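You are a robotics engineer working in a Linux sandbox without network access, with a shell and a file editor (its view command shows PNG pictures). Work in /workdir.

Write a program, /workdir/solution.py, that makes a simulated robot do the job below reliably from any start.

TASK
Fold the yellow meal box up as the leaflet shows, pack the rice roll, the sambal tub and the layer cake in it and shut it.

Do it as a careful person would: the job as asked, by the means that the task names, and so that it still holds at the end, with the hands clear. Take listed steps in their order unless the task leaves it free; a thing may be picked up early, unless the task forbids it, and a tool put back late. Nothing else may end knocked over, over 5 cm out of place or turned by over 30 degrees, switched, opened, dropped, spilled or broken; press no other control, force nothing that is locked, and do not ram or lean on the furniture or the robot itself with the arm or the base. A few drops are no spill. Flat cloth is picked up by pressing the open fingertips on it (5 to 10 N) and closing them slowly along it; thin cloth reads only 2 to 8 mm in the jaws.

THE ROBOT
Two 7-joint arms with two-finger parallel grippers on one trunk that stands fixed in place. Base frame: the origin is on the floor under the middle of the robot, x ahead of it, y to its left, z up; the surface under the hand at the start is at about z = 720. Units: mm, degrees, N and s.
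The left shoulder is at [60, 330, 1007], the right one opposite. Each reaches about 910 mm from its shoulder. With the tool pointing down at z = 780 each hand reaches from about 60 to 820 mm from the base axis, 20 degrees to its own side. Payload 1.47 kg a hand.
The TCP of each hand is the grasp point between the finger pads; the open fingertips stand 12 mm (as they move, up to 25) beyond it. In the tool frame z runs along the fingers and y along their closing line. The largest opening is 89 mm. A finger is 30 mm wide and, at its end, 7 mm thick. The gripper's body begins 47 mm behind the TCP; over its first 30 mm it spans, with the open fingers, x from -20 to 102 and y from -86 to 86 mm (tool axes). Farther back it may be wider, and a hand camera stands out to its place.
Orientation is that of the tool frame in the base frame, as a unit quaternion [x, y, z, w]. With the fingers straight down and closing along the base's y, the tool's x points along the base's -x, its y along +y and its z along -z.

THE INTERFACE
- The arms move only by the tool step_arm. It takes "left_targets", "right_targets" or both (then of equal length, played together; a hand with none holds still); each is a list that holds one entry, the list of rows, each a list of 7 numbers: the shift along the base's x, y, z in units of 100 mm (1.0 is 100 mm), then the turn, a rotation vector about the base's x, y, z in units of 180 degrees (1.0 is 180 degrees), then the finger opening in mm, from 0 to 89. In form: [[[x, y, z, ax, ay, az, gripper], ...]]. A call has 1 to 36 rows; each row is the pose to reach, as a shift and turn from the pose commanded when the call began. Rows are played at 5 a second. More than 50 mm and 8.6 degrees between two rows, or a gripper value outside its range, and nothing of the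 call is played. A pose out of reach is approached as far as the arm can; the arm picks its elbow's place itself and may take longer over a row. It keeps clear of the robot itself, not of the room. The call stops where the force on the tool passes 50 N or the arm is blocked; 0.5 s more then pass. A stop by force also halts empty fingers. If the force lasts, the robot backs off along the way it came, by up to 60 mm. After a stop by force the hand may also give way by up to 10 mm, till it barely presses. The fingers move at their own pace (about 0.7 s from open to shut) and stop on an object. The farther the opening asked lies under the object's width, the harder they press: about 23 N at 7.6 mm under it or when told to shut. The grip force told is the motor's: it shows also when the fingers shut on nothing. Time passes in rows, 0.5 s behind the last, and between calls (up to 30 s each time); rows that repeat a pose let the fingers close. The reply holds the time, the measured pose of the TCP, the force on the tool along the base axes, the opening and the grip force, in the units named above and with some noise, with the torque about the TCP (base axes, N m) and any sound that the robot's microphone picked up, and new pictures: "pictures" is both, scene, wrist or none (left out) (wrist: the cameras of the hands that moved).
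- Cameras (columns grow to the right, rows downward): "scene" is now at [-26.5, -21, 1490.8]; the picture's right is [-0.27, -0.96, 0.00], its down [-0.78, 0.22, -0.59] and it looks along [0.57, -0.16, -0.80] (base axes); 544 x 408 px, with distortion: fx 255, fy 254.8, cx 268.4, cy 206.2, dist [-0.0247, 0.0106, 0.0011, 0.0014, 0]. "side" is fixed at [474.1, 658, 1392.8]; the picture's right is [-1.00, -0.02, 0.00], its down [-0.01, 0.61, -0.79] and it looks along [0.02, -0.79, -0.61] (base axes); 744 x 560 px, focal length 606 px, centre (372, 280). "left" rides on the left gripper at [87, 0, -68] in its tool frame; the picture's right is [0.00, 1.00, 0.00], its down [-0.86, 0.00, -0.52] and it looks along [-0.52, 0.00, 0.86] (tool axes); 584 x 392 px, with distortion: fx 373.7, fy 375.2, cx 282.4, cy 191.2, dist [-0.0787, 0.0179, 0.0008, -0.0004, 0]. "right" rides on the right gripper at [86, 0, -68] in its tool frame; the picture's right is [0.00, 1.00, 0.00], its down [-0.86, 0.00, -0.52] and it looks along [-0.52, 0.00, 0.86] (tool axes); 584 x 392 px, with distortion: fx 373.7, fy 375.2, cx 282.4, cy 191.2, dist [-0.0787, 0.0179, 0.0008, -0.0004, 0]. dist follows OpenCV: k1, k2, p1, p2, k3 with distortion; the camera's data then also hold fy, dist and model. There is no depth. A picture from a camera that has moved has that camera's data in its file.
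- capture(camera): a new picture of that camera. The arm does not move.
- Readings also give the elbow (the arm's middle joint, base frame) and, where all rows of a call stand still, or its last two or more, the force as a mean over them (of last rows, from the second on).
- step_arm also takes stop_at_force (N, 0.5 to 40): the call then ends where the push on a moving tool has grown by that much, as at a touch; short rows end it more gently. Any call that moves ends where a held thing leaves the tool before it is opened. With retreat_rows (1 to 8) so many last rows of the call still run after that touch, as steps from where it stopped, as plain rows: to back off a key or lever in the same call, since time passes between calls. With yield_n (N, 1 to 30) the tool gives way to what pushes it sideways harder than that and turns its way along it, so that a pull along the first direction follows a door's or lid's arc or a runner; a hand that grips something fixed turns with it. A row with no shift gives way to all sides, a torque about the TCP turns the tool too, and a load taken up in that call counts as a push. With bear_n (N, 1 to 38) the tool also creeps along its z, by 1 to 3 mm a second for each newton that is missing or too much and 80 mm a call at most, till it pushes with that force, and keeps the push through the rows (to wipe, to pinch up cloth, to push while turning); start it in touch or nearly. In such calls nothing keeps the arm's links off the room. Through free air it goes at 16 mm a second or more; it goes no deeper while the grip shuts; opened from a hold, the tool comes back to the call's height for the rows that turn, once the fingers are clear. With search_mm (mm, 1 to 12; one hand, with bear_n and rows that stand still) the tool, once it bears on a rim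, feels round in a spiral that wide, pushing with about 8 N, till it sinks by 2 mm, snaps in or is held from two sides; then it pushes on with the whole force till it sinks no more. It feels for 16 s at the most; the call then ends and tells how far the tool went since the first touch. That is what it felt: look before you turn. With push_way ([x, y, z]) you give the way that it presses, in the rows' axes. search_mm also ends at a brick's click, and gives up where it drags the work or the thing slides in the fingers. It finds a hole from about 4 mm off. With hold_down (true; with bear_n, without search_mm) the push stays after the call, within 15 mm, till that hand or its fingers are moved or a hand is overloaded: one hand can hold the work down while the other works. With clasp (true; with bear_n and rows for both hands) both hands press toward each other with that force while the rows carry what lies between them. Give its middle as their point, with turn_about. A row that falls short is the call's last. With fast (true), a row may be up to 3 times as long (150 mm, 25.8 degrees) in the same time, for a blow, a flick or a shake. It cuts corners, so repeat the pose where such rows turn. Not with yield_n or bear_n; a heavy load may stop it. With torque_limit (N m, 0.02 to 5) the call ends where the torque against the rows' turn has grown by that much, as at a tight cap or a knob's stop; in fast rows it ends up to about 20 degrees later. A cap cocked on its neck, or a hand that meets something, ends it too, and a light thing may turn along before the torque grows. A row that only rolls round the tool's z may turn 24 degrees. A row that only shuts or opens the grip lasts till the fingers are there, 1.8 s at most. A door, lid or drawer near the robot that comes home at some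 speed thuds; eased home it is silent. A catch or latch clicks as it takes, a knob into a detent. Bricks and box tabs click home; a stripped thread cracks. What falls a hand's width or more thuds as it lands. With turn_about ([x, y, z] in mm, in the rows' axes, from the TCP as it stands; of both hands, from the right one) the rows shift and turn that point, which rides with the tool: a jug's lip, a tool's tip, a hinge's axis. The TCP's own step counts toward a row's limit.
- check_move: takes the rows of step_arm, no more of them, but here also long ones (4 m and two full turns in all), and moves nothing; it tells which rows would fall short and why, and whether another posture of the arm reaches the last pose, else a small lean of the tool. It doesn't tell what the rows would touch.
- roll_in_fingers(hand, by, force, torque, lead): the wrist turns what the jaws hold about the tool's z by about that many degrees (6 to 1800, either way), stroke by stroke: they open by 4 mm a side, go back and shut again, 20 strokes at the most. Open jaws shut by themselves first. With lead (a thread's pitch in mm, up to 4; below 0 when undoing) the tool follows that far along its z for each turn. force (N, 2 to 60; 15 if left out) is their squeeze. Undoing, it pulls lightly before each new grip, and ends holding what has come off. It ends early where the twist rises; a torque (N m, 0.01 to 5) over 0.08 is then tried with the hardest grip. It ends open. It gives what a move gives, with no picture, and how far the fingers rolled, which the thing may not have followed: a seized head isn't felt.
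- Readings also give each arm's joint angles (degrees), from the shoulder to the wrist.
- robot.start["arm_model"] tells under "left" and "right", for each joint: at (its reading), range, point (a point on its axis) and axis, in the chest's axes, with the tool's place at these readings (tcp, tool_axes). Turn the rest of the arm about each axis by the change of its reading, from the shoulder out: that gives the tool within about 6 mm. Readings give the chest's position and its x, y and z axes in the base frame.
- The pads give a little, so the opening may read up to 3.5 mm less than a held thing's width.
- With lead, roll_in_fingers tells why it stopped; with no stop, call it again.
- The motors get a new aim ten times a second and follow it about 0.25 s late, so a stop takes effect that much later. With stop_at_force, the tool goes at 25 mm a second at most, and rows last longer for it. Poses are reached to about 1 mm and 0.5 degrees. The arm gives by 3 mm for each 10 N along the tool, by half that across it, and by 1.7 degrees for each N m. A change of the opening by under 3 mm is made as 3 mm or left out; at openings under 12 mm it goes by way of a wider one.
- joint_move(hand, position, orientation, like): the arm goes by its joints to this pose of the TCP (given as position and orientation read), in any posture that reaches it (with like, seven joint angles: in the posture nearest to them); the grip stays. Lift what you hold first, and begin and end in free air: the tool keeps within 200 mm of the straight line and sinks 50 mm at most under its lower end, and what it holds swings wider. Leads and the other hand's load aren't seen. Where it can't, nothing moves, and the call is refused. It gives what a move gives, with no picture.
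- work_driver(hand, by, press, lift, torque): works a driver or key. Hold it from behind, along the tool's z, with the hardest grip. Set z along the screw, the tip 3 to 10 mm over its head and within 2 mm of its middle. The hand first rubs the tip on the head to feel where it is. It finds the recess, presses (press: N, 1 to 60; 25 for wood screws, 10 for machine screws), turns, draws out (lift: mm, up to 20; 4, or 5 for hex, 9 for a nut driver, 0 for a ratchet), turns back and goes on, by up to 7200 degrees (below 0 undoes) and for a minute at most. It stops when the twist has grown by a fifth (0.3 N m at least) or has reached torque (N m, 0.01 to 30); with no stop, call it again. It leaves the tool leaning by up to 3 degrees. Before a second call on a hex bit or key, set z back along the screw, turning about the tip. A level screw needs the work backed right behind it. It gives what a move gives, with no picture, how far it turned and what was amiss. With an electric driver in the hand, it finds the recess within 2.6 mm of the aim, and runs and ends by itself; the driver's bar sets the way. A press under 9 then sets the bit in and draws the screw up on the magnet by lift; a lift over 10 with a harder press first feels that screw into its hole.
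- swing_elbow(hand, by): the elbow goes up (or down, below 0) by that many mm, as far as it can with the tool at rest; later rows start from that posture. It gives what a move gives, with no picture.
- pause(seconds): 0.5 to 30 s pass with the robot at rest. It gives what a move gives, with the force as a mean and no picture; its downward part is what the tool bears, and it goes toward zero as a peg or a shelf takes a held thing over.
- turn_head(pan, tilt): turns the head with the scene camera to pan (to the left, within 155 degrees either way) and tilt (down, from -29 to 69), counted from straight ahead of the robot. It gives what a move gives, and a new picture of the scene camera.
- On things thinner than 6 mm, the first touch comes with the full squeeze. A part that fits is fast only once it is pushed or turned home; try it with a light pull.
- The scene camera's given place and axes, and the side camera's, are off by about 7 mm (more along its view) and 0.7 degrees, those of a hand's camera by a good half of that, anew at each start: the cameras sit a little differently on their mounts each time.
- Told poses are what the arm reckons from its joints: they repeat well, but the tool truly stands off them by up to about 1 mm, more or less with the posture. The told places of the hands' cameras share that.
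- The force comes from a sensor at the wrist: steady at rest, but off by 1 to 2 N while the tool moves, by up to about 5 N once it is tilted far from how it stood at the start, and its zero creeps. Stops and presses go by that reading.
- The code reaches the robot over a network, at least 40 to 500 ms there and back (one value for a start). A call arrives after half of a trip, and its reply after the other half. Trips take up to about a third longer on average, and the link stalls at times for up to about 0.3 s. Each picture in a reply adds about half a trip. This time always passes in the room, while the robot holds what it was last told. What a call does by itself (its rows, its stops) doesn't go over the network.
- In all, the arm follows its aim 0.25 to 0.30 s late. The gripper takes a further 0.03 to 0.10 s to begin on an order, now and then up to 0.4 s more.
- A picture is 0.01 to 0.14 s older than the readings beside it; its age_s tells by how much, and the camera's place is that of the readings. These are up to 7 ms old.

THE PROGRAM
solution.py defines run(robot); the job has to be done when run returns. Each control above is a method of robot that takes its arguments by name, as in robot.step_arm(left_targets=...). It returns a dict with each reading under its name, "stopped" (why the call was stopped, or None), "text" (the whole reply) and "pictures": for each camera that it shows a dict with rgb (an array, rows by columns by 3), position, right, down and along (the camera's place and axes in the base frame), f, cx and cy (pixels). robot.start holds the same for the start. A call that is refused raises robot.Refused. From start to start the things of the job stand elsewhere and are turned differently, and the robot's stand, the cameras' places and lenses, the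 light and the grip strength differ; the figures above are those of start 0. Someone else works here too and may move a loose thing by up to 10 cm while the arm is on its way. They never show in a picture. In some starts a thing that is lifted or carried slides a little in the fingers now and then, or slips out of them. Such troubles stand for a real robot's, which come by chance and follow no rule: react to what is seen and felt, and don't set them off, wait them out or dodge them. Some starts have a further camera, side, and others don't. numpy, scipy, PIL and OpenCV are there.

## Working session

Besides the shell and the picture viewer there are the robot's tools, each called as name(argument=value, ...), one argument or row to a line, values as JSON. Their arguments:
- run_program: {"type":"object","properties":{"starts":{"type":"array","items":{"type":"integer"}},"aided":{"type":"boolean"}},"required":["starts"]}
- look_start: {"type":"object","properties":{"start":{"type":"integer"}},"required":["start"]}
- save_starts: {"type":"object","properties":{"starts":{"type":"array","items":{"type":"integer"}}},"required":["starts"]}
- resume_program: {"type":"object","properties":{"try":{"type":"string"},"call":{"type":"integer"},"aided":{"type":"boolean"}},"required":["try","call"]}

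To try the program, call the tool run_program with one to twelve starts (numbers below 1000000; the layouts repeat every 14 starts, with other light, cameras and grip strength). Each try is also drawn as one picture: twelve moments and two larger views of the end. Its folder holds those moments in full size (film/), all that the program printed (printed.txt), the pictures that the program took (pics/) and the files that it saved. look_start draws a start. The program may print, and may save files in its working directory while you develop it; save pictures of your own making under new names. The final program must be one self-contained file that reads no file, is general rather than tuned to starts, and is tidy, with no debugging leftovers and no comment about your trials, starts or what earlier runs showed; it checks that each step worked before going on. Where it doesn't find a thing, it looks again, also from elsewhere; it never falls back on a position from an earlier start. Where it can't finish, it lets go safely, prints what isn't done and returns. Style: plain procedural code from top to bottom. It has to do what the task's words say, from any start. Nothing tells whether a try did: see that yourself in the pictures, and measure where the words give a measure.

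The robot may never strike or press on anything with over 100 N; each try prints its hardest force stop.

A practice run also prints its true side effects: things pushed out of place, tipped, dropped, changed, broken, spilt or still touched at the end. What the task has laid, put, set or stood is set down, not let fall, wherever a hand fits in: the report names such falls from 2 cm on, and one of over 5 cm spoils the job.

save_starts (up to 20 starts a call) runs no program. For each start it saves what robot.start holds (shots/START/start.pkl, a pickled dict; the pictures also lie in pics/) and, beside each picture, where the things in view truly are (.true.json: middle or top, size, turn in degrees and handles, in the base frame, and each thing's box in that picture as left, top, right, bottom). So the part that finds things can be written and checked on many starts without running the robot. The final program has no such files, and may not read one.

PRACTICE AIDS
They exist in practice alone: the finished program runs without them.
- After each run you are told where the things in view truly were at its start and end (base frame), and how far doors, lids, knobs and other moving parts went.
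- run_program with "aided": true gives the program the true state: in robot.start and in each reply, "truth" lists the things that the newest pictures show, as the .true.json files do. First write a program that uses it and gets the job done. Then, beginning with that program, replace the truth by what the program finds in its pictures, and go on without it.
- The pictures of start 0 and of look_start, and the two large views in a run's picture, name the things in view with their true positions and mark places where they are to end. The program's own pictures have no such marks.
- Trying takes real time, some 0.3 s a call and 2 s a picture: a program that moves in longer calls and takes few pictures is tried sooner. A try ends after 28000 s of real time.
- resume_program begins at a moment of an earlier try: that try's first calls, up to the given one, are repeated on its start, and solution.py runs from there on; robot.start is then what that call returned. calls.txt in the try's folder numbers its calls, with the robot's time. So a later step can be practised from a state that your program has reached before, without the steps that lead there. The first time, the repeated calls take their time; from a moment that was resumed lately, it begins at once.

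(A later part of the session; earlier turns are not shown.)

run_program(
  starts=[126,127,128,129,130,131,132],
)

```text
start 126: the program ran to its end; ended at 946 s after 469 calls; force stops 0; side effects: none; picture: runs/095_start126/film.png
truly, at the start (base frame, mm): yellow meal box middle [520.0, -91.0, 721.0], turned -9.0 degrees; rice roll middle [460.0, -404.0, 738.0], turned 74.0 degrees; yellow meal box inside top [520.0, -89.0, 723.0], turned -9.0 degrees; sambal tub middle [532.0, -424.0, 738.0], turned 74.0 degrees; layer cake middle [605.0, -445.0, 738.0], turned 74.0 degrees; yellow meal box left side middle [401.0, -73.0, 721.0], turned to -0.0 degrees (shut 90.0, open 0.0); serving tray middle [532.0, -424.0, 725.0], turned 74.0 degrees; yellow meal box left back ear middle [417.0, 29.0, 721.0], turned to 0.0 degrees (shut 90.0, open 0.0); yellow meal box left front ear middle [385.0, -174.0, 721.0], turned to -0.0 degrees (shut 90.0, open 0.0); yellow meal box back wall middle [536.0, 14.0, 721.0], turned to -0.0 degrees (shut 90.0, open 0.0); yellow meal box inner wall middle [494.0, -259.0, 721.0], turned to 0.0 degrees (shut 90.0, open 0.0); yellow meal box front wall middle [504.0, -195.0, 721.0], turned to -0.0 degrees (shut 90.0, open 0.0); yellow meal box left lid wing middle [444.0, 133.0, 721.0], turned to 0.0 degrees (shut 90.0, open 0.0); yellow meal box wall top middle [499.0, -227.0, 721.0], turned to -0.0 degrees (shut 90.0, open 0.0); yellow meal box lid middle [552.0, 113.0, 721.0], turned to 0.0 degrees (shut 90.0, open 0.0); yellow meal box right side middle [639.0, -109.0, 721.0], turned to -0.0 degrees (shut 90.0, open 0.0)
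truly, at the end (base frame, mm): yellow meal box middle [505.0, -59.0, 721.0], turned -13.0 degrees; rice roll middle [474.0, -50.0, 737.0], turned -103.0 degrees; yellow meal box inside top [505.0, -58.0, 723.0], turned -13.0 degrees; sambal tub middle [546.0, -30.0, 737.0], turned 15.0 degrees; layer cake middle [532.0, -93.0, 737.0], turned -103.0 degrees; yellow meal box wall top middle [488.0, -131.0, 780.0], turned to 88.1 degrees (shut 90.0, open 0.0); yellow meal box lid middle [507.0, -53.0, 777.0], turned to 93.6 degrees (shut 90.0, open 0.0); yellow meal box lid flap middle [490.0, -123.0, 751.0], turned to 86.2 degrees (shut 90.0, open 0.0); yellow meal box inner wall middle [489.0, -127.0, 751.0], turned to 91.2 degrees (shut 90.0, open 0.0); yellow meal box front wall middle [487.0, -134.0, 751.0], turned to 89.5 degrees (shut 90.0, open 0.0); yellow meal box right front ear middle [548.0, -145.0, 750.0], turned to 89.6 degrees (shut 90.0, open 0.0); yellow meal box left front ear middle [428.0, -116.0, 750.0], turned to 89.6 degrees (shut 90.0, open 0.0); yellow meal box right lid wing middle [588.0, -75.0, 755.0], turned to 97.0 degrees (shut 90.0, open 0.0); yellow meal box left lid wing middle [423.0, -35.0, 755.0], turned to 93.7 degrees (shut 90.0, open 0.0); yellow meal box right side middle [593.0, -81.0, 751.0], turned to 91.3 degrees (shut 90.0, open 0.0); yellow meal box left side middle [416.0, -38.0, 751.0], turned to 90.7 degrees (shut 90.0, open 0.0)
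truly, parts that move: yellow meal box left side turns from 90 (shut) to 0 (open) degrees: -0 at the start, -0 to 152.8 on the way, 90.7 at the end; yellow meal box left back ear turns from 90 (shut) to 0 (open) degrees: 0 at the start, -51.2 to 156.8 on the way, 91.1 at the end; yellow meal box left front ear turns from 90 (shut) to 0 (open) degrees: -0 at the start, -51.2 to 155.2 on the way, 89.6 at the end; yellow meal box back wall turns from 90 (shut) to 0 (open) degrees: -0 at the start, -0.3 to 90.5 on the way, 88 at the end; yellow meal box inner wall turns from 90 (shut) to 0 (open) degrees: 0 at the start, 0 to 109.5 on the way, 91.2 at the end; yellow meal box front wall turns from 90 (shut) to 0 (open) degrees: -0 at the start, -0 to 90.4 on the way, 89.5 at the end; yellow meal box left lid wing turns from 90 (shut) to 0 (open) degrees: 0 at the start, 0 to 159.7 on the way, 93.7 at the end; yellow meal box wall top turns from 90 (shut) to 0 (open) degrees: -0 at the start, -0 to 98.6 on the way, 88.1 at the end
The box is folded, packed and shut.

start 127: the program ran to its end; ended at 1096 s after 465 calls; force stops 0; side effects: none; picture: runs/095_start127/film.png
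truly, at the start (base frame, mm): yellow meal box middle [575.0, 8.0, 721.0], turned -26.0 degrees; rice roll middle [437.0, -418.0, 738.0], turned 179.0 degrees; yellow meal box inside top [576.0, 9.0, 723.0], turned -26.0 degrees; sambal tub middle [438.0, -343.0, 738.0], turned 179.0 degrees; layer cake middle [439.0, -268.0, 738.0], turned 179.0 degrees; yellow meal box left front ear middle [422.0, -33.0, 721.0], turned to -0.0 degrees (shut 90.0, open 0.0); yellow meal box front wall middle [530.0, -88.0, 721.0], turned to -0.0 degrees (shut 90.0, open 0.0); yellow meal box wall top middle [516.0, -117.0, 721.0], turned to -0.0 degrees (shut 90.0, open 0.0); yellow meal box left side middle [467.0, 60.0, 721.0], turned to -0.0 degrees (shut 90.0, open 0.0); serving tray middle [438.0, -343.0, 725.0], turned 179.0 degrees; yellow meal box inner wall middle [502.0, -146.0, 721.0], turned to -0.0 degrees (shut 90.0, open 0.0); yellow meal box left back ear middle [511.0, 152.0, 721.0], turned to 0.0 degrees (shut 90.0, open 0.0); yellow meal box right front ear middle [640.0, -137.0, 721.0], turned to -0.0 degrees (shut 90.0, open 0.0); yellow meal box back wall middle [621.0, 103.0, 721.0], turned to -0.0 degrees (shut 90.0, open 0.0); yellow meal box right side middle [684.0, -45.0, 721.0], turned to -0.0 degrees (shut 90.0, open 0.0); yellow meal box right back ear middle [728.0, 48.0, 721.0], turned to 0.0 degrees (shut 90.0, open 0.0)
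truly, at the end (base frame, mm): yellow meal box middle [503.0, -62.0, 721.0], turned -14.0 degrees; rice roll middle [468.0, -61.0, 737.0], turned 76.0 degrees; yellow meal box inside top [504.0, -60.0, 723.0], turned -14.0 degrees; sambal tub middle [543.0, -37.0, 737.0], turned 13.0 degrees; layer cake middle [527.0, -98.0, 737.0], turned 76.0 degrees; yellow meal box wall top middle [485.0, -133.0, 780.0], turned to 87.3 degrees (shut 90.0, open 0.0); yellow meal box lid middle [505.0, -55.0, 777.0], turned to 93.9 degrees (shut 90.0, open 0.0); yellow meal box inner wall middle [486.0, -129.0, 751.0], turned to 92.0 degrees (shut 90.0, open 0.0); yellow meal box lid flap middle [487.0, -125.0, 750.0], turned to 86.0 degrees (shut 90.0, open 0.0); yellow meal box front wall middle [485.0, -136.0, 751.0], turned to 89.5 degrees (shut 90.0, open 0.0); yellow meal box left front ear middle [426.0, -118.0, 750.0], turned to 89.6 degrees (shut 90.0, open 0.0); yellow meal box right front ear middle [545.0, -148.0, 750.0], turned to 89.6 degrees (shut 90.0, open 0.0); yellow meal box right lid wing middle [586.0, -78.0, 755.0], turned to 97.4 degrees (shut 90.0, open 0.0); yellow meal box left lid wing middle [421.0, -37.0, 755.0], turned to 94.6 degrees (shut 90.0, open 0.0); yellow meal box left side middle [415.0, -40.0, 751.0], turned to 91.0 degrees (shut 90.0, open 0.0); yellow meal box right side middle [591.0, -84.0, 751.0], turned to 91.2 degrees (shut 90.0, open 0.0)
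truly, parts that move: yellow meal box left front ear turns from 90 (shut) to 0 (open) degrees: -0 at the start, -52.2 to 156 on the way, 89.6 at the end; yellow meal box front wall turns from 90 (shut) to 0 (open) degrees: -0 at the start, -0 to 90.4 on the way, 89.5 at the end; yellow meal box wall top turns from 90 (shut) to 0 (open) degrees: -0 at the start, -0 to 97 on the way, 87.3 at the end; yellow meal box left side turns from 90 (shut) to 0 (open) degrees: -0 at the start, -0 to 153 on the way, 91 at the end; yellow meal box inner wall turns from 90 (shut) to 0 (open) degrees: -0 at the start, -0 to 109.1 on the way, 92 at the end; yellow meal box left back ear turns from 90 (shut) to 0 (open) degrees: 0 at the start, -52.2 to 157.5 on the way, 91.4 at the end; yellow meal box right front ear turns from 90 (shut) to 0 (open) degrees: -0 at the start, -68.3 to 157.7 on the way, 89.6 at the end; yellow meal box back wall turns from 90 (shut) to 0 (open) degrees: -0 at the start, -0.2 to 90.5 on the way, 88 at the end
The box is folded, packed and shut.

start 128: the program ran to its end; ended at 1079 s after 459 calls; force stops 0; side effects: none; picture: runs/095_start128/film.png
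truly, at the start (base frame, mm): yellow meal box middle [517.0, -142.0, 721.0], turned -12.0 degrees; rice roll middle [457.0, -441.0, 738.0], turned 91.0 degrees; yellow meal box inside top [517.0, -141.0, 723.0], turned -12.0 degrees; sambal tub middle [532.0, -440.0, 738.0], turned 91.0 degrees; layer cake middle [607.0, -438.0, 738.0], turned 91.0 degrees; yellow meal box left back ear middle [421.0, -16.0, 721.0], turned to 0.0 degrees (shut 90.0, open 0.0); yellow meal box left side middle [399.0, -117.0, 721.0], turned to -0.0 degrees (shut 90.0, open 0.0); yellow meal box back wall middle [539.0, -39.0, 721.0], turned to -0.0 degrees (shut 90.0, open 0.0); yellow meal box left front ear middle [377.0, -217.0, 721.0], turned to -0.0 degrees (shut 90.0, open 0.0); yellow meal box left lid wing middle [455.0, 86.0, 721.0], turned to 0.0 degrees (shut 90.0, open 0.0); yellow meal box lid middle [561.0, 59.0, 721.0], turned to 0.0 degrees (shut 90.0, open 0.0); yellow meal box front wall middle [494.0, -246.0, 721.0], turned to -0.0 degrees (shut 90.0, open 0.0); yellow meal box right back ear middle [656.0, -68.0, 721.0], turned to 0.0 degrees (shut 90.0, open 0.0); yellow meal box inner wall middle [480.0, -309.0, 721.0], turned to -0.0 degrees (shut 90.0, open 0.0); yellow meal box right side middle [635.0, -168.0, 721.0], turned to -0.0 degrees (shut 90.0, open 0.0); serving tray middle [532.0, -440.0, 725.0], turned 91.0 degrees
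truly, at the end (base frame, mm): yellow meal box middle [503.0, -59.0, 721.0], turned -13.0 degrees; rice roll middle [471.0, -55.0, 737.0], turned -102.0 degrees; yellow meal box inside top [503.0, -58.0, 723.0], turned -13.0 degrees; sambal tub middle [543.0, -33.0, 737.0], turned 34.0 degrees; layer cake middle [528.0, -92.0, 737.0], turned -103.0 degrees; yellow meal box wall top middle [486.0, -131.0, 780.0], turned to 88.5 degrees (shut 90.0, open 0.0); yellow meal box lid middle [504.0, -53.0, 779.0], turned to 92.8 degrees (shut 90.0, open 0.0); yellow meal box lid flap middle [487.0, -123.0, 753.0], turned to 87.1 degrees (shut 90.0, open 0.0); yellow meal box inner wall middle [486.0, -127.0, 751.0], turned to 90.8 degrees (shut 90.0, open 0.0); yellow meal box front wall middle [485.0, -134.0, 751.0], turned to 89.5 degrees (shut 90.0, open 0.0); yellow meal box right front ear middle [545.0, -145.0, 750.0], turned to 89.6 degrees (shut 90.0, open 0.0); yellow meal box left front ear middle [426.0, -116.0, 750.0], turned to 89.6 degrees (shut 90.0, open 0.0); yellow meal box right lid wing middle [585.0, -75.0, 757.0], turned to 97.3 degrees (shut 90.0, open 0.0); yellow meal box left lid wing middle [421.0, -36.0, 756.0], turned to 94.5 degrees (shut 90.0, open 0.0); yellow meal box right side middle [591.0, -80.0, 751.0], turned to 91.3 degrees (shut 90.0, open 0.0); yellow meal box left side middle [414.0, -38.0, 751.0], turned to 91.0 degrees (shut 90.0, open 0.0)
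truly, parts that move: yellow meal box left back ear turns from 90 (shut) to 0 (open) degrees: 0 at the start, -51.9 to 157 on the way, 91.4 at the end; yellow meal box left side turns from 90 (shut) to 0 (open) degrees: -0 at the start, -0 to 152.9 on the way, 91 at the end; yellow meal box back wall turns from 90 (shut) to 0 (open) degrees: -0 at the start, -0.2 to 90.5 on the way, 88 at the end; yellow meal box left front ear turns from 90 (shut) to 0 (open) degrees: -0 at the start, -51.9 to 155.5 on the way, 89.6 at the end; yellow meal box left lid wing turns from 90 (shut) to 0 (open) degrees: 0 at the start, 0 to 160.6 on the way, 94.5 at the end; yellow meal box lid turns from 90 (shut) to 0 (open) degrees: 0 at the start, -0.9 to 92.8 on the way, 92.8 at the end; yellow meal box front wall turns from 90 (shut) to 0 (open) degrees: -0 at the start, -0 to 90.5 on the way, 89.5 at the end; yellow meal box right back ear turns from 90 (shut) to 0 (open) degrees: 0 at the start, -68 to 156.9 on the way, 91.5 at the end
The box is folded, packed and shut.

start 129: the program ran to its end; ended at 999 s after 449 calls; force stops 0; side effects: none; picture: runs/095_start129/film.png
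truly, at the start (base frame, mm): yellow meal box middle [544.0, -16.0, 721.0], turned 5.0 degrees; rice roll middle [539.0, -305.0, 738.0], turned 25.0 degrees; yellow meal box inside top [544.0, -15.0, 723.0], turned 5.0 degrees; sambal tub middle [571.0, -373.0, 738.0], turned 25.0 degrees; layer cake middle [603.0, -440.0, 738.0], turned 25.0 degrees; yellow meal box left side middle [424.0, -27.0, 721.0], turned to -0.0 degrees (shut 90.0, open 0.0); yellow meal box back wall middle [535.0, 89.0, 721.0], turned to -0.0 degrees (shut 90.0, open 0.0); yellow meal box left back ear middle [416.0, 76.0, 721.0], turned to 0.0 degrees (shut 90.0, open 0.0); yellow meal box front wall middle [553.0, -122.0, 721.0], turned to -0.0 degrees (shut 90.0, open 0.0); yellow meal box left front ear middle [433.0, -129.0, 721.0], turned to -0.0 degrees (shut 90.0, open 0.0); yellow meal box wall top middle [556.0, -154.0, 721.0], turned to -0.0 degrees (shut 90.0, open 0.0); yellow meal box right side middle [665.0, -6.0, 721.0], turned to -0.0 degrees (shut 90.0, open 0.0); yellow meal box inner wall middle [559.0, -186.0, 721.0], turned to -0.0 degrees (shut 90.0, open 0.0); yellow meal box right back ear middle [656.0, 96.0, 721.0], turned to 0.0 degrees (shut 90.0, open 0.0); yellow meal box right front ear middle [673.0, -108.0, 721.0], turned to -0.0 degrees (shut 90.0, open 0.0); yellow meal box lid middle [527.0, 189.0, 721.0], turned to 0.0 degrees (shut 90.0, open 0.0)
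truly, at the end (base frame, mm): yellow meal box middle [504.0, -62.0, 721.0], turned -14.0 degrees; rice roll middle [472.0, -59.0, 737.0], turned -104.0 degrees; yellow meal box inside top [504.0, -60.0, 723.0], turned -14.0 degrees; sambal tub middle [544.0, -36.0, 737.0], turned -35.0 degrees; layer cake middle [529.0, -98.0, 737.0], turned -104.0 degrees; yellow meal box wall top middle [486.0, -133.0, 780.0], turned to 88.0 degrees (shut 90.0, open 0.0); yellow meal box lid middle [505.0, -55.0, 777.0], turned to 93.7 degrees (shut 90.0, open 0.0); yellow meal box inner wall middle [486.0, -129.0, 751.0], turned to 91.3 degrees (shut 90.0, open 0.0); yellow meal box lid flap middle [488.0, -125.0, 751.0], turned to 86.1 degrees (shut 90.0, open 0.0); yellow meal box front wall middle [485.0, -136.0, 751.0], turned to 89.5 degrees (shut 90.0, open 0.0); yellow meal box right front ear middle [545.0, -148.0, 750.0], turned to 89.6 degrees (shut 90.0, open 0.0); yellow meal box left front ear middle [426.0, -118.0, 750.0], turned to 89.6 degrees (shut 90.0, open 0.0); yellow meal box right lid wing middle [586.0, -78.0, 755.0], turned to 97.2 degrees (shut 90.0, open 0.0); yellow meal box left lid wing middle [422.0, -37.0, 755.0], turned to 94.6 degrees (shut 90.0, open 0.0); yellow meal box right side middle [592.0, -84.0, 751.0], turned to 91.3 degrees (shut 90.0, open 0.0); yellow meal box left side middle [415.0, -39.0, 751.0], turned to 90.5 degrees (shut 90.0, open 0.0)
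truly, parts that move: yellow meal box left side turns from 90 (shut) to 0 (open) degrees: -0 at the start, -0 to 152.1 on the way, 90.5 at the end; yellow meal box back wall turns from 90 (shut) to 0 (open) degrees: -0 at the start, -0.2 to 90.5 on the way, 88 at the end; yellow meal box left back ear turns from 90 (shut) to 0 (open) degrees: 0 at the start, -49 to 158.8 on the way, 91.2 at the end; yellow meal box front wall turns from 90 (shut) to 0 (open) degrees: -0 at the start, -0 to 90.5 on the way, 89.5 at the end; yellow meal box left front ear turns from 90 (shut) to 0 (open) degrees: -0 at the start, -49 to 156 on the way, 89.6 at the end; yellow meal box wall top turns from 90 (shut) to 0 (open) degrees: -0 at the start, -0.1 to 98 on the way, 88 at the end; yellow meal box right side turns from 90 (shut) to 0 (open) degrees: -0 at the start, -0 to 157.9 on the way, 91.3 at the end; yellow meal box inner wall turns from 90 (shut) to 0 (open) degrees: -0 at the start, -0 to 109.2 on the way, 91.3 at the end
The box is folded, packed and shut.

start 130: the program ran to its end; ended at 1124 s after 481 calls; force stops 0; side effects: none; picture: runs/095_start130/film.png
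truly, at the start (base frame, mm): yellow meal box middle [480.0, -26.0, 721.0], turned -78.0 degrees; rice roll middle [630.0, -340.0, 738.0], turned -54.0 degrees; yellow meal box inside top [482.0, -26.0, 723.0], turned -78.0 degrees; sambal tub middle [570.0, -385.0, 738.0], turned -53.0 degrees; layer cake middle [510.0, -430.0, 738.0], turned -53.0 degrees; yellow meal box right front ear middle [406.0, -166.0, 721.0], turned to -0.0 degrees (shut 90.0, open 0.0); serving tray middle [570.0, -385.0, 725.0], turned -53.0 degrees; yellow meal box left front ear middle [354.0, 70.0, 721.0], turned to -0.0 degrees (shut 90.0, open 0.0); yellow meal box front wall middle [377.0, -48.0, 721.0], turned to -0.0 degrees (shut 90.0, open 0.0); yellow meal box left side middle [455.0, 92.0, 721.0], turned to -0.0 degrees (shut 90.0, open 0.0); yellow meal box wall top middle [346.0, -55.0, 721.0], turned to -0.0 degrees (shut 90.0, open 0.0); yellow meal box inner wall middle [314.0, -62.0, 721.0], turned to -0.0 degrees (shut 90.0, open 0.0); yellow meal box right side middle [506.0, -144.0, 721.0], turned to -0.0 degrees (shut 90.0, open 0.0); yellow meal box left back ear middle [555.0, 114.0, 721.0], turned to 0.0 degrees (shut 90.0, open 0.0); yellow meal box back wall middle [584.0, -3.0, 721.0], turned to -0.0 degrees (shut 90.0, open 0.0); yellow meal box right back ear middle [606.0, -122.0, 721.0], turned to 0.0 degrees (shut 90.0, open 0.0)
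truly, at the end (base frame, mm): yellow meal box middle [505.0, -59.0, 721.0], turned -14.0 degrees; rice roll middle [473.0, -53.0, 737.0], turned 76.0 degrees; yellow meal box inside top [505.0, -58.0, 723.0], turned -14.0 degrees; sambal tub middle [544.0, -34.0, 737.0], turned -157.0 degrees; layer cake middle [530.0, -91.0, 737.0], turned 77.0 degrees; yellow meal box wall top middle [487.0, -131.0, 780.0], turned to 88.3 degrees (shut 90.0, open 0.0); yellow meal box lid middle [506.0, -53.0, 777.0], turned to 93.8 degrees (shut 90.0, open 0.0); yellow meal box inner wall middle [488.0, -127.0, 751.0], turned to 91.0 degrees (shut 90.0, open 0.0); yellow meal box lid flap middle [489.0, -123.0, 750.0], turned to 86.1 degrees (shut 90.0, open 0.0); yellow meal box front wall middle [486.0, -134.0, 751.0], turned to 89.5 degrees (shut 90.0, open 0.0); yellow meal box left front ear middle [427.0, -116.0, 750.0], turned to 89.6 degrees (shut 90.0, open 0.0); yellow meal box right front ear middle [547.0, -145.0, 750.0], turned to 89.6 degrees (shut 90.0, open 0.0); yellow meal box right lid wing middle [587.0, -75.0, 755.0], turned to 97.4 degrees (shut 90.0, open 0.0); yellow meal box left lid wing middle [423.0, -35.0, 755.0], turned to 94.2 degrees (shut 90.0, open 0.0); yellow meal box left side middle [416.0, -38.0, 751.0], turned to 91.3 degrees (shut 90.0, open 0.0); yellow meal box right side middle [593.0, -81.0, 751.0], turned to 91.3 degrees (shut 90.0, open 0.0)
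truly, parts that move: yellow meal box right front ear turns from 90 (shut) to 0 (open) degrees: -0 at the start, -69 to 156.6 on the way, 89.6 at the end; yellow meal box left front ear turns from 90 (shut) to 0 (open) degrees: -0 at the start, -53.6 to 156.6 on the way, 89.6 at the end; yellow meal box front wall turns from 90 (shut) to 0 (open) degrees: -0 at the start, -0 to 90.5 on the way, 89.5 at the end; yellow meal box left side turns from 90 (shut) to 0 (open) degrees: -0 at the start, -0 to 153.4 on the way, 91.3 at the end; yellow meal box wall top turns from 90 (shut) to 0 (open) degrees: -0 at the start, -0.1 to 98.8 on the way, 88.3 at the end; yellow meal box inner wall turns from 90 (shut) to 0 (open) degrees: -0 at the start, -0 to 109.7 on the way, 91 at the end; yellow meal box right side turns from 90 (shut) to 0 (open) degrees: -0 at the start, -0 to 158.2 on the way, 91.3 at the end; yellow meal box left back ear turns from 90 (shut) to 0 (open) degrees: 0 at the start, -53.5 to 157.1 on the way, 91.5 at the end
The box is folded, packed and shut.

start 131: the program ran to its end; ended at 951 s after 467 calls; force stops 0; side effects: none; picture: runs/095_start131/film.png
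truly, at the start (base frame, mm): yellow meal box middle [601.0, 39.0, 721.0], turned -6.0 degrees; rice roll middle [670.0, -350.0, 738.0], turned -116.0 degrees; yellow meal box inside top [602.0, 41.0, 723.0], turned -6.0 degrees; sambal tub middle [603.0, -317.0, 738.0], turned -116.0 degrees; layer cake middle [536.0, -284.0, 738.0], turned -116.0 degrees; yellow meal box left side middle [482.0, 53.0, 721.0], turned to -0.0 degrees (shut 90.0, open 0.0); serving tray middle [603.0, -317.0, 725.0], turned -116.0 degrees; yellow meal box left front ear middle [470.0, -50.0, 721.0], turned to -0.0 degrees (shut 90.0, open 0.0); yellow meal box left back ear middle [493.0, 154.0, 721.0], turned to 0.0 degrees (shut 90.0, open 0.0); yellow meal box front wall middle [590.0, -66.0, 721.0], turned to -0.0 degrees (shut 90.0, open 0.0); yellow meal box inner wall middle [583.0, -130.0, 721.0], turned to 0.0 degrees (shut 90.0, open 0.0); yellow meal box wall top middle [586.0, -98.0, 721.0], turned to -0.0 degrees (shut 90.0, open 0.0); yellow meal box back wall middle [613.0, 144.0, 721.0], turned to -0.0 degrees (shut 90.0, open 0.0); yellow meal box left lid wing middle [516.0, 260.0, 721.0], turned to 0.0 degrees (shut 90.0, open 0.0)
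truly, at the end (base frame, mm): yellow meal box middle [500.0, -62.0, 721.0], turned -14.0 degrees; rice roll middle [470.0, -56.0, 737.0], turned 76.0 degrees; yellow meal box inside top [501.0, -60.0, 723.0], turned -14.0 degrees; sambal tub middle [542.0, -33.0, 737.0], turned -160.0 degrees; layer cake middle [527.0, -95.0, 737.0], turned -104.0 degrees; yellow meal box wall top middle [482.0, -133.0, 780.0], turned to 87.8 degrees (shut 90.0, open 0.0); yellow meal box lid middle [502.0, -55.0, 778.0], turned to 93.1 degrees (shut 90.0, open 0.0); yellow meal box lid flap middle [484.0, -125.0, 752.0], turned to 86.8 degrees (shut 90.0, open 0.0); yellow meal box inner wall middle [483.0, -130.0, 751.0], turned to 91.5 degrees (shut 90.0, open 0.0); yellow meal box front wall middle [482.0, -137.0, 751.0], turned to 89.5 degrees (shut 90.0, open 0.0); yellow meal box right front ear middle [542.0, -148.0, 750.0], turned to 89.6 degrees (shut 90.0, open 0.0); yellow meal box left front ear middle [423.0, -118.0, 750.0], turned to 89.6 degrees (shut 90.0, open 0.0); yellow meal box right lid wing middle [583.0, -79.0, 756.0], turned to 97.1 degrees (shut 90.0, open 0.0); yellow meal box left lid wing middle [419.0, -37.0, 756.0], turned to 94.0 degrees (shut 90.0, open 0.0); yellow meal box right side middle [589.0, -84.0, 751.0], turned to 91.2 degrees (shut 90.0, open 0.0); yellow meal box left side middle [412.0, -40.0, 751.0], turned to 91.2 degrees (shut 90.0, open 0.0)
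truly, parts that move: yellow meal box left side turns from 90 (shut) to 0 (open) degrees: -0 at the start, -0 to 154.1 on the way, 91.2 at the end; yellow meal box left front ear turns from 90 (shut) to 0 (open) degrees: -0 at the start, -55.9 to 157 on the way, 89.6 at the end; yellow meal box left back ear turns from 90 (shut) to 0 (open) degrees: 0 at the start, -55.8 to 157.3 on the way, 90.9 at the end; yellow meal box front wall turns from 90 (shut) to 0 (open) degrees: -0 at the start, -0 to 90.4 on the way, 89.5 at the end; yellow meal box inner wall turns from 90 (shut) to 0 (open) degrees: 0 at the start, 0 to 109.6 on the way, 91.5 at the end; yellow meal box wall top turns from 90 (shut) to 0 (open) degrees: -0 at the start, -0 to 97.9 on the way, 87.8 at the end; yellow meal box back wall turns from 90 (shut) to 0 (open) degrees: -0 at the start, -0.2 to 90.5 on the way, 88 at the end; yellow meal box left lid wing turns from 90 (shut) to 0 (open) degrees: 0 at the start, 0 to 160.1 on the way, 94 at the end
The box is folded, packed and shut.

start 132: the program ran to its end; ended at 989 s after 457 calls; force stops 0; side effects: none; picture: runs/095_start132/film.png
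truly, at the start (base frame, mm): yellow meal box middle [622.0, -18.0, 721.0], turned -11.0 degrees; rice roll middle [495.0, -417.0, 738.0], turned 139.0 degrees; yellow meal box inside top [623.0, -16.0, 723.0], turned -11.0 degrees; sambal tub middle [545.0, -361.0, 738.0], turned 139.0 degrees; layer cake middle [594.0, -304.0, 738.0], turned 139.0 degrees; serving tray middle [545.0, -361.0, 725.0], turned 139.0 degrees; yellow meal box inner wall middle [590.0, -185.0, 721.0], turned to 0.0 degrees (shut 90.0, open 0.0); yellow meal box wall top middle [596.0, -154.0, 721.0], turned to -0.0 degrees (shut 90.0, open 0.0); yellow meal box left side middle [504.0, 5.0, 721.0], turned to -0.0 degrees (shut 90.0, open 0.0); yellow meal box left front ear middle [485.0, -96.0, 721.0], turned to -0.0 degrees (shut 90.0, open 0.0); yellow meal box front wall middle [602.0, -122.0, 721.0], turned to -0.0 degrees (shut 90.0, open 0.0); yellow meal box left back ear middle [523.0, 106.0, 721.0], turned to 0.0 degrees (shut 90.0, open 0.0); yellow meal box right front ear middle [721.0, -141.0, 721.0], turned to -0.0 degrees (shut 90.0, open 0.0); yellow meal box left lid wing middle [555.0, 208.0, 721.0], turned to 0.0 degrees (shut 90.0, open 0.0); yellow meal box back wall middle [642.0, 86.0, 721.0], turned to -0.0 degrees (shut 90.0, open 0.0)
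truly, at the end (base frame, mm): yellow meal box middle [505.0, -60.0, 721.0], turned -14.0 degrees; rice roll middle [472.0, -57.0, 737.0], turned 77.0 degrees; yellow meal box inside top [505.0, -58.0, 723.0], turned -14.0 degrees; sambal tub middle [545.0, -33.0, 737.0], turned 21.0 degrees; layer cake middle [531.0, -93.0, 737.0], turned 77.0 degrees; yellow meal box wall top middle [487.0, -131.0, 780.0], turned to 88.7 degrees (shut 90.0, open 0.0); yellow meal box lid middle [506.0, -53.0, 778.0], turned to 93.2 degrees (shut 90.0, open 0.0); yellow meal box lid flap middle [489.0, -123.0, 752.0], turned to 86.7 degrees (shut 90.0, open 0.0); yellow meal box inner wall middle [488.0, -127.0, 751.0], turned to 90.6 degrees (shut 90.0, open 0.0); yellow meal box front wall middle [487.0, -134.0, 751.0], turned to 89.5 degrees (shut 90.0, open 0.0); yellow meal box right front ear middle [547.0, -145.0, 750.0], turned to 89.6 degrees (shut 90.0, open 0.0); yellow meal box left front ear middle [428.0, -116.0, 750.0], turned to 89.6 degrees (shut 90.0, open 0.0); yellow meal box right lid wing middle [588.0, -75.0, 756.0], turned to 97.3 degrees (shut 90.0, open 0.0); yellow meal box left lid wing middle [423.0, -35.0, 756.0], turned to 94.9 degrees (shut 90.0, open 0.0); yellow meal box right side middle [593.0, -81.0, 751.0], turned to 91.3 degrees (shut 90.0, open 0.0); yellow meal box left side middle [416.0, -38.0, 751.0], turned to 91.2 degrees (shut 90.0, open 0.0)
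truly, parts that move: yellow meal box inner wall turns from 90 (shut) to 0 (open) degrees: 0 at the start, 0 to 109.2 on the way, 90.6 at the end; yellow meal box wall top turns from 90 (shut) to 0 (open) degrees: -0 at the start, -0 to 98.7 on the way, 88.7 at the end; yellow meal box left side turns from 90 (shut) to 0 (open) degrees: -0 at the start, -0 to 153.6 on the way, 91.2 at the end; yellow meal box left front ear turns from 90 (shut) to 0 (open) degrees: -0 at the start, -54.4 to 156.2 on the way, 89.6 at the end; yellow meal box front wall turns from 90 (shut) to 0 (open) degrees: -0 at the start, -0.2 to 90.5 on the way, 89.5 at the end; yellow meal box left back ear turns from 90 (shut) to 0 (open) degrees: 0 at the start, -54.3 to 157.7 on the way, 91.5 at the end; yellow meal box right front ear turns from 90 (shut) to 0 (open) degrees: -0 at the start, -68.2 to 155 on the way, 89.6 at the end; yellow meal box left lid wing turns from 90 (shut) to 0 (open) degrees: 0 at the start, 0 to 161.5 on the way, 94.9 at the end
The box is folded, packed and shut.
```

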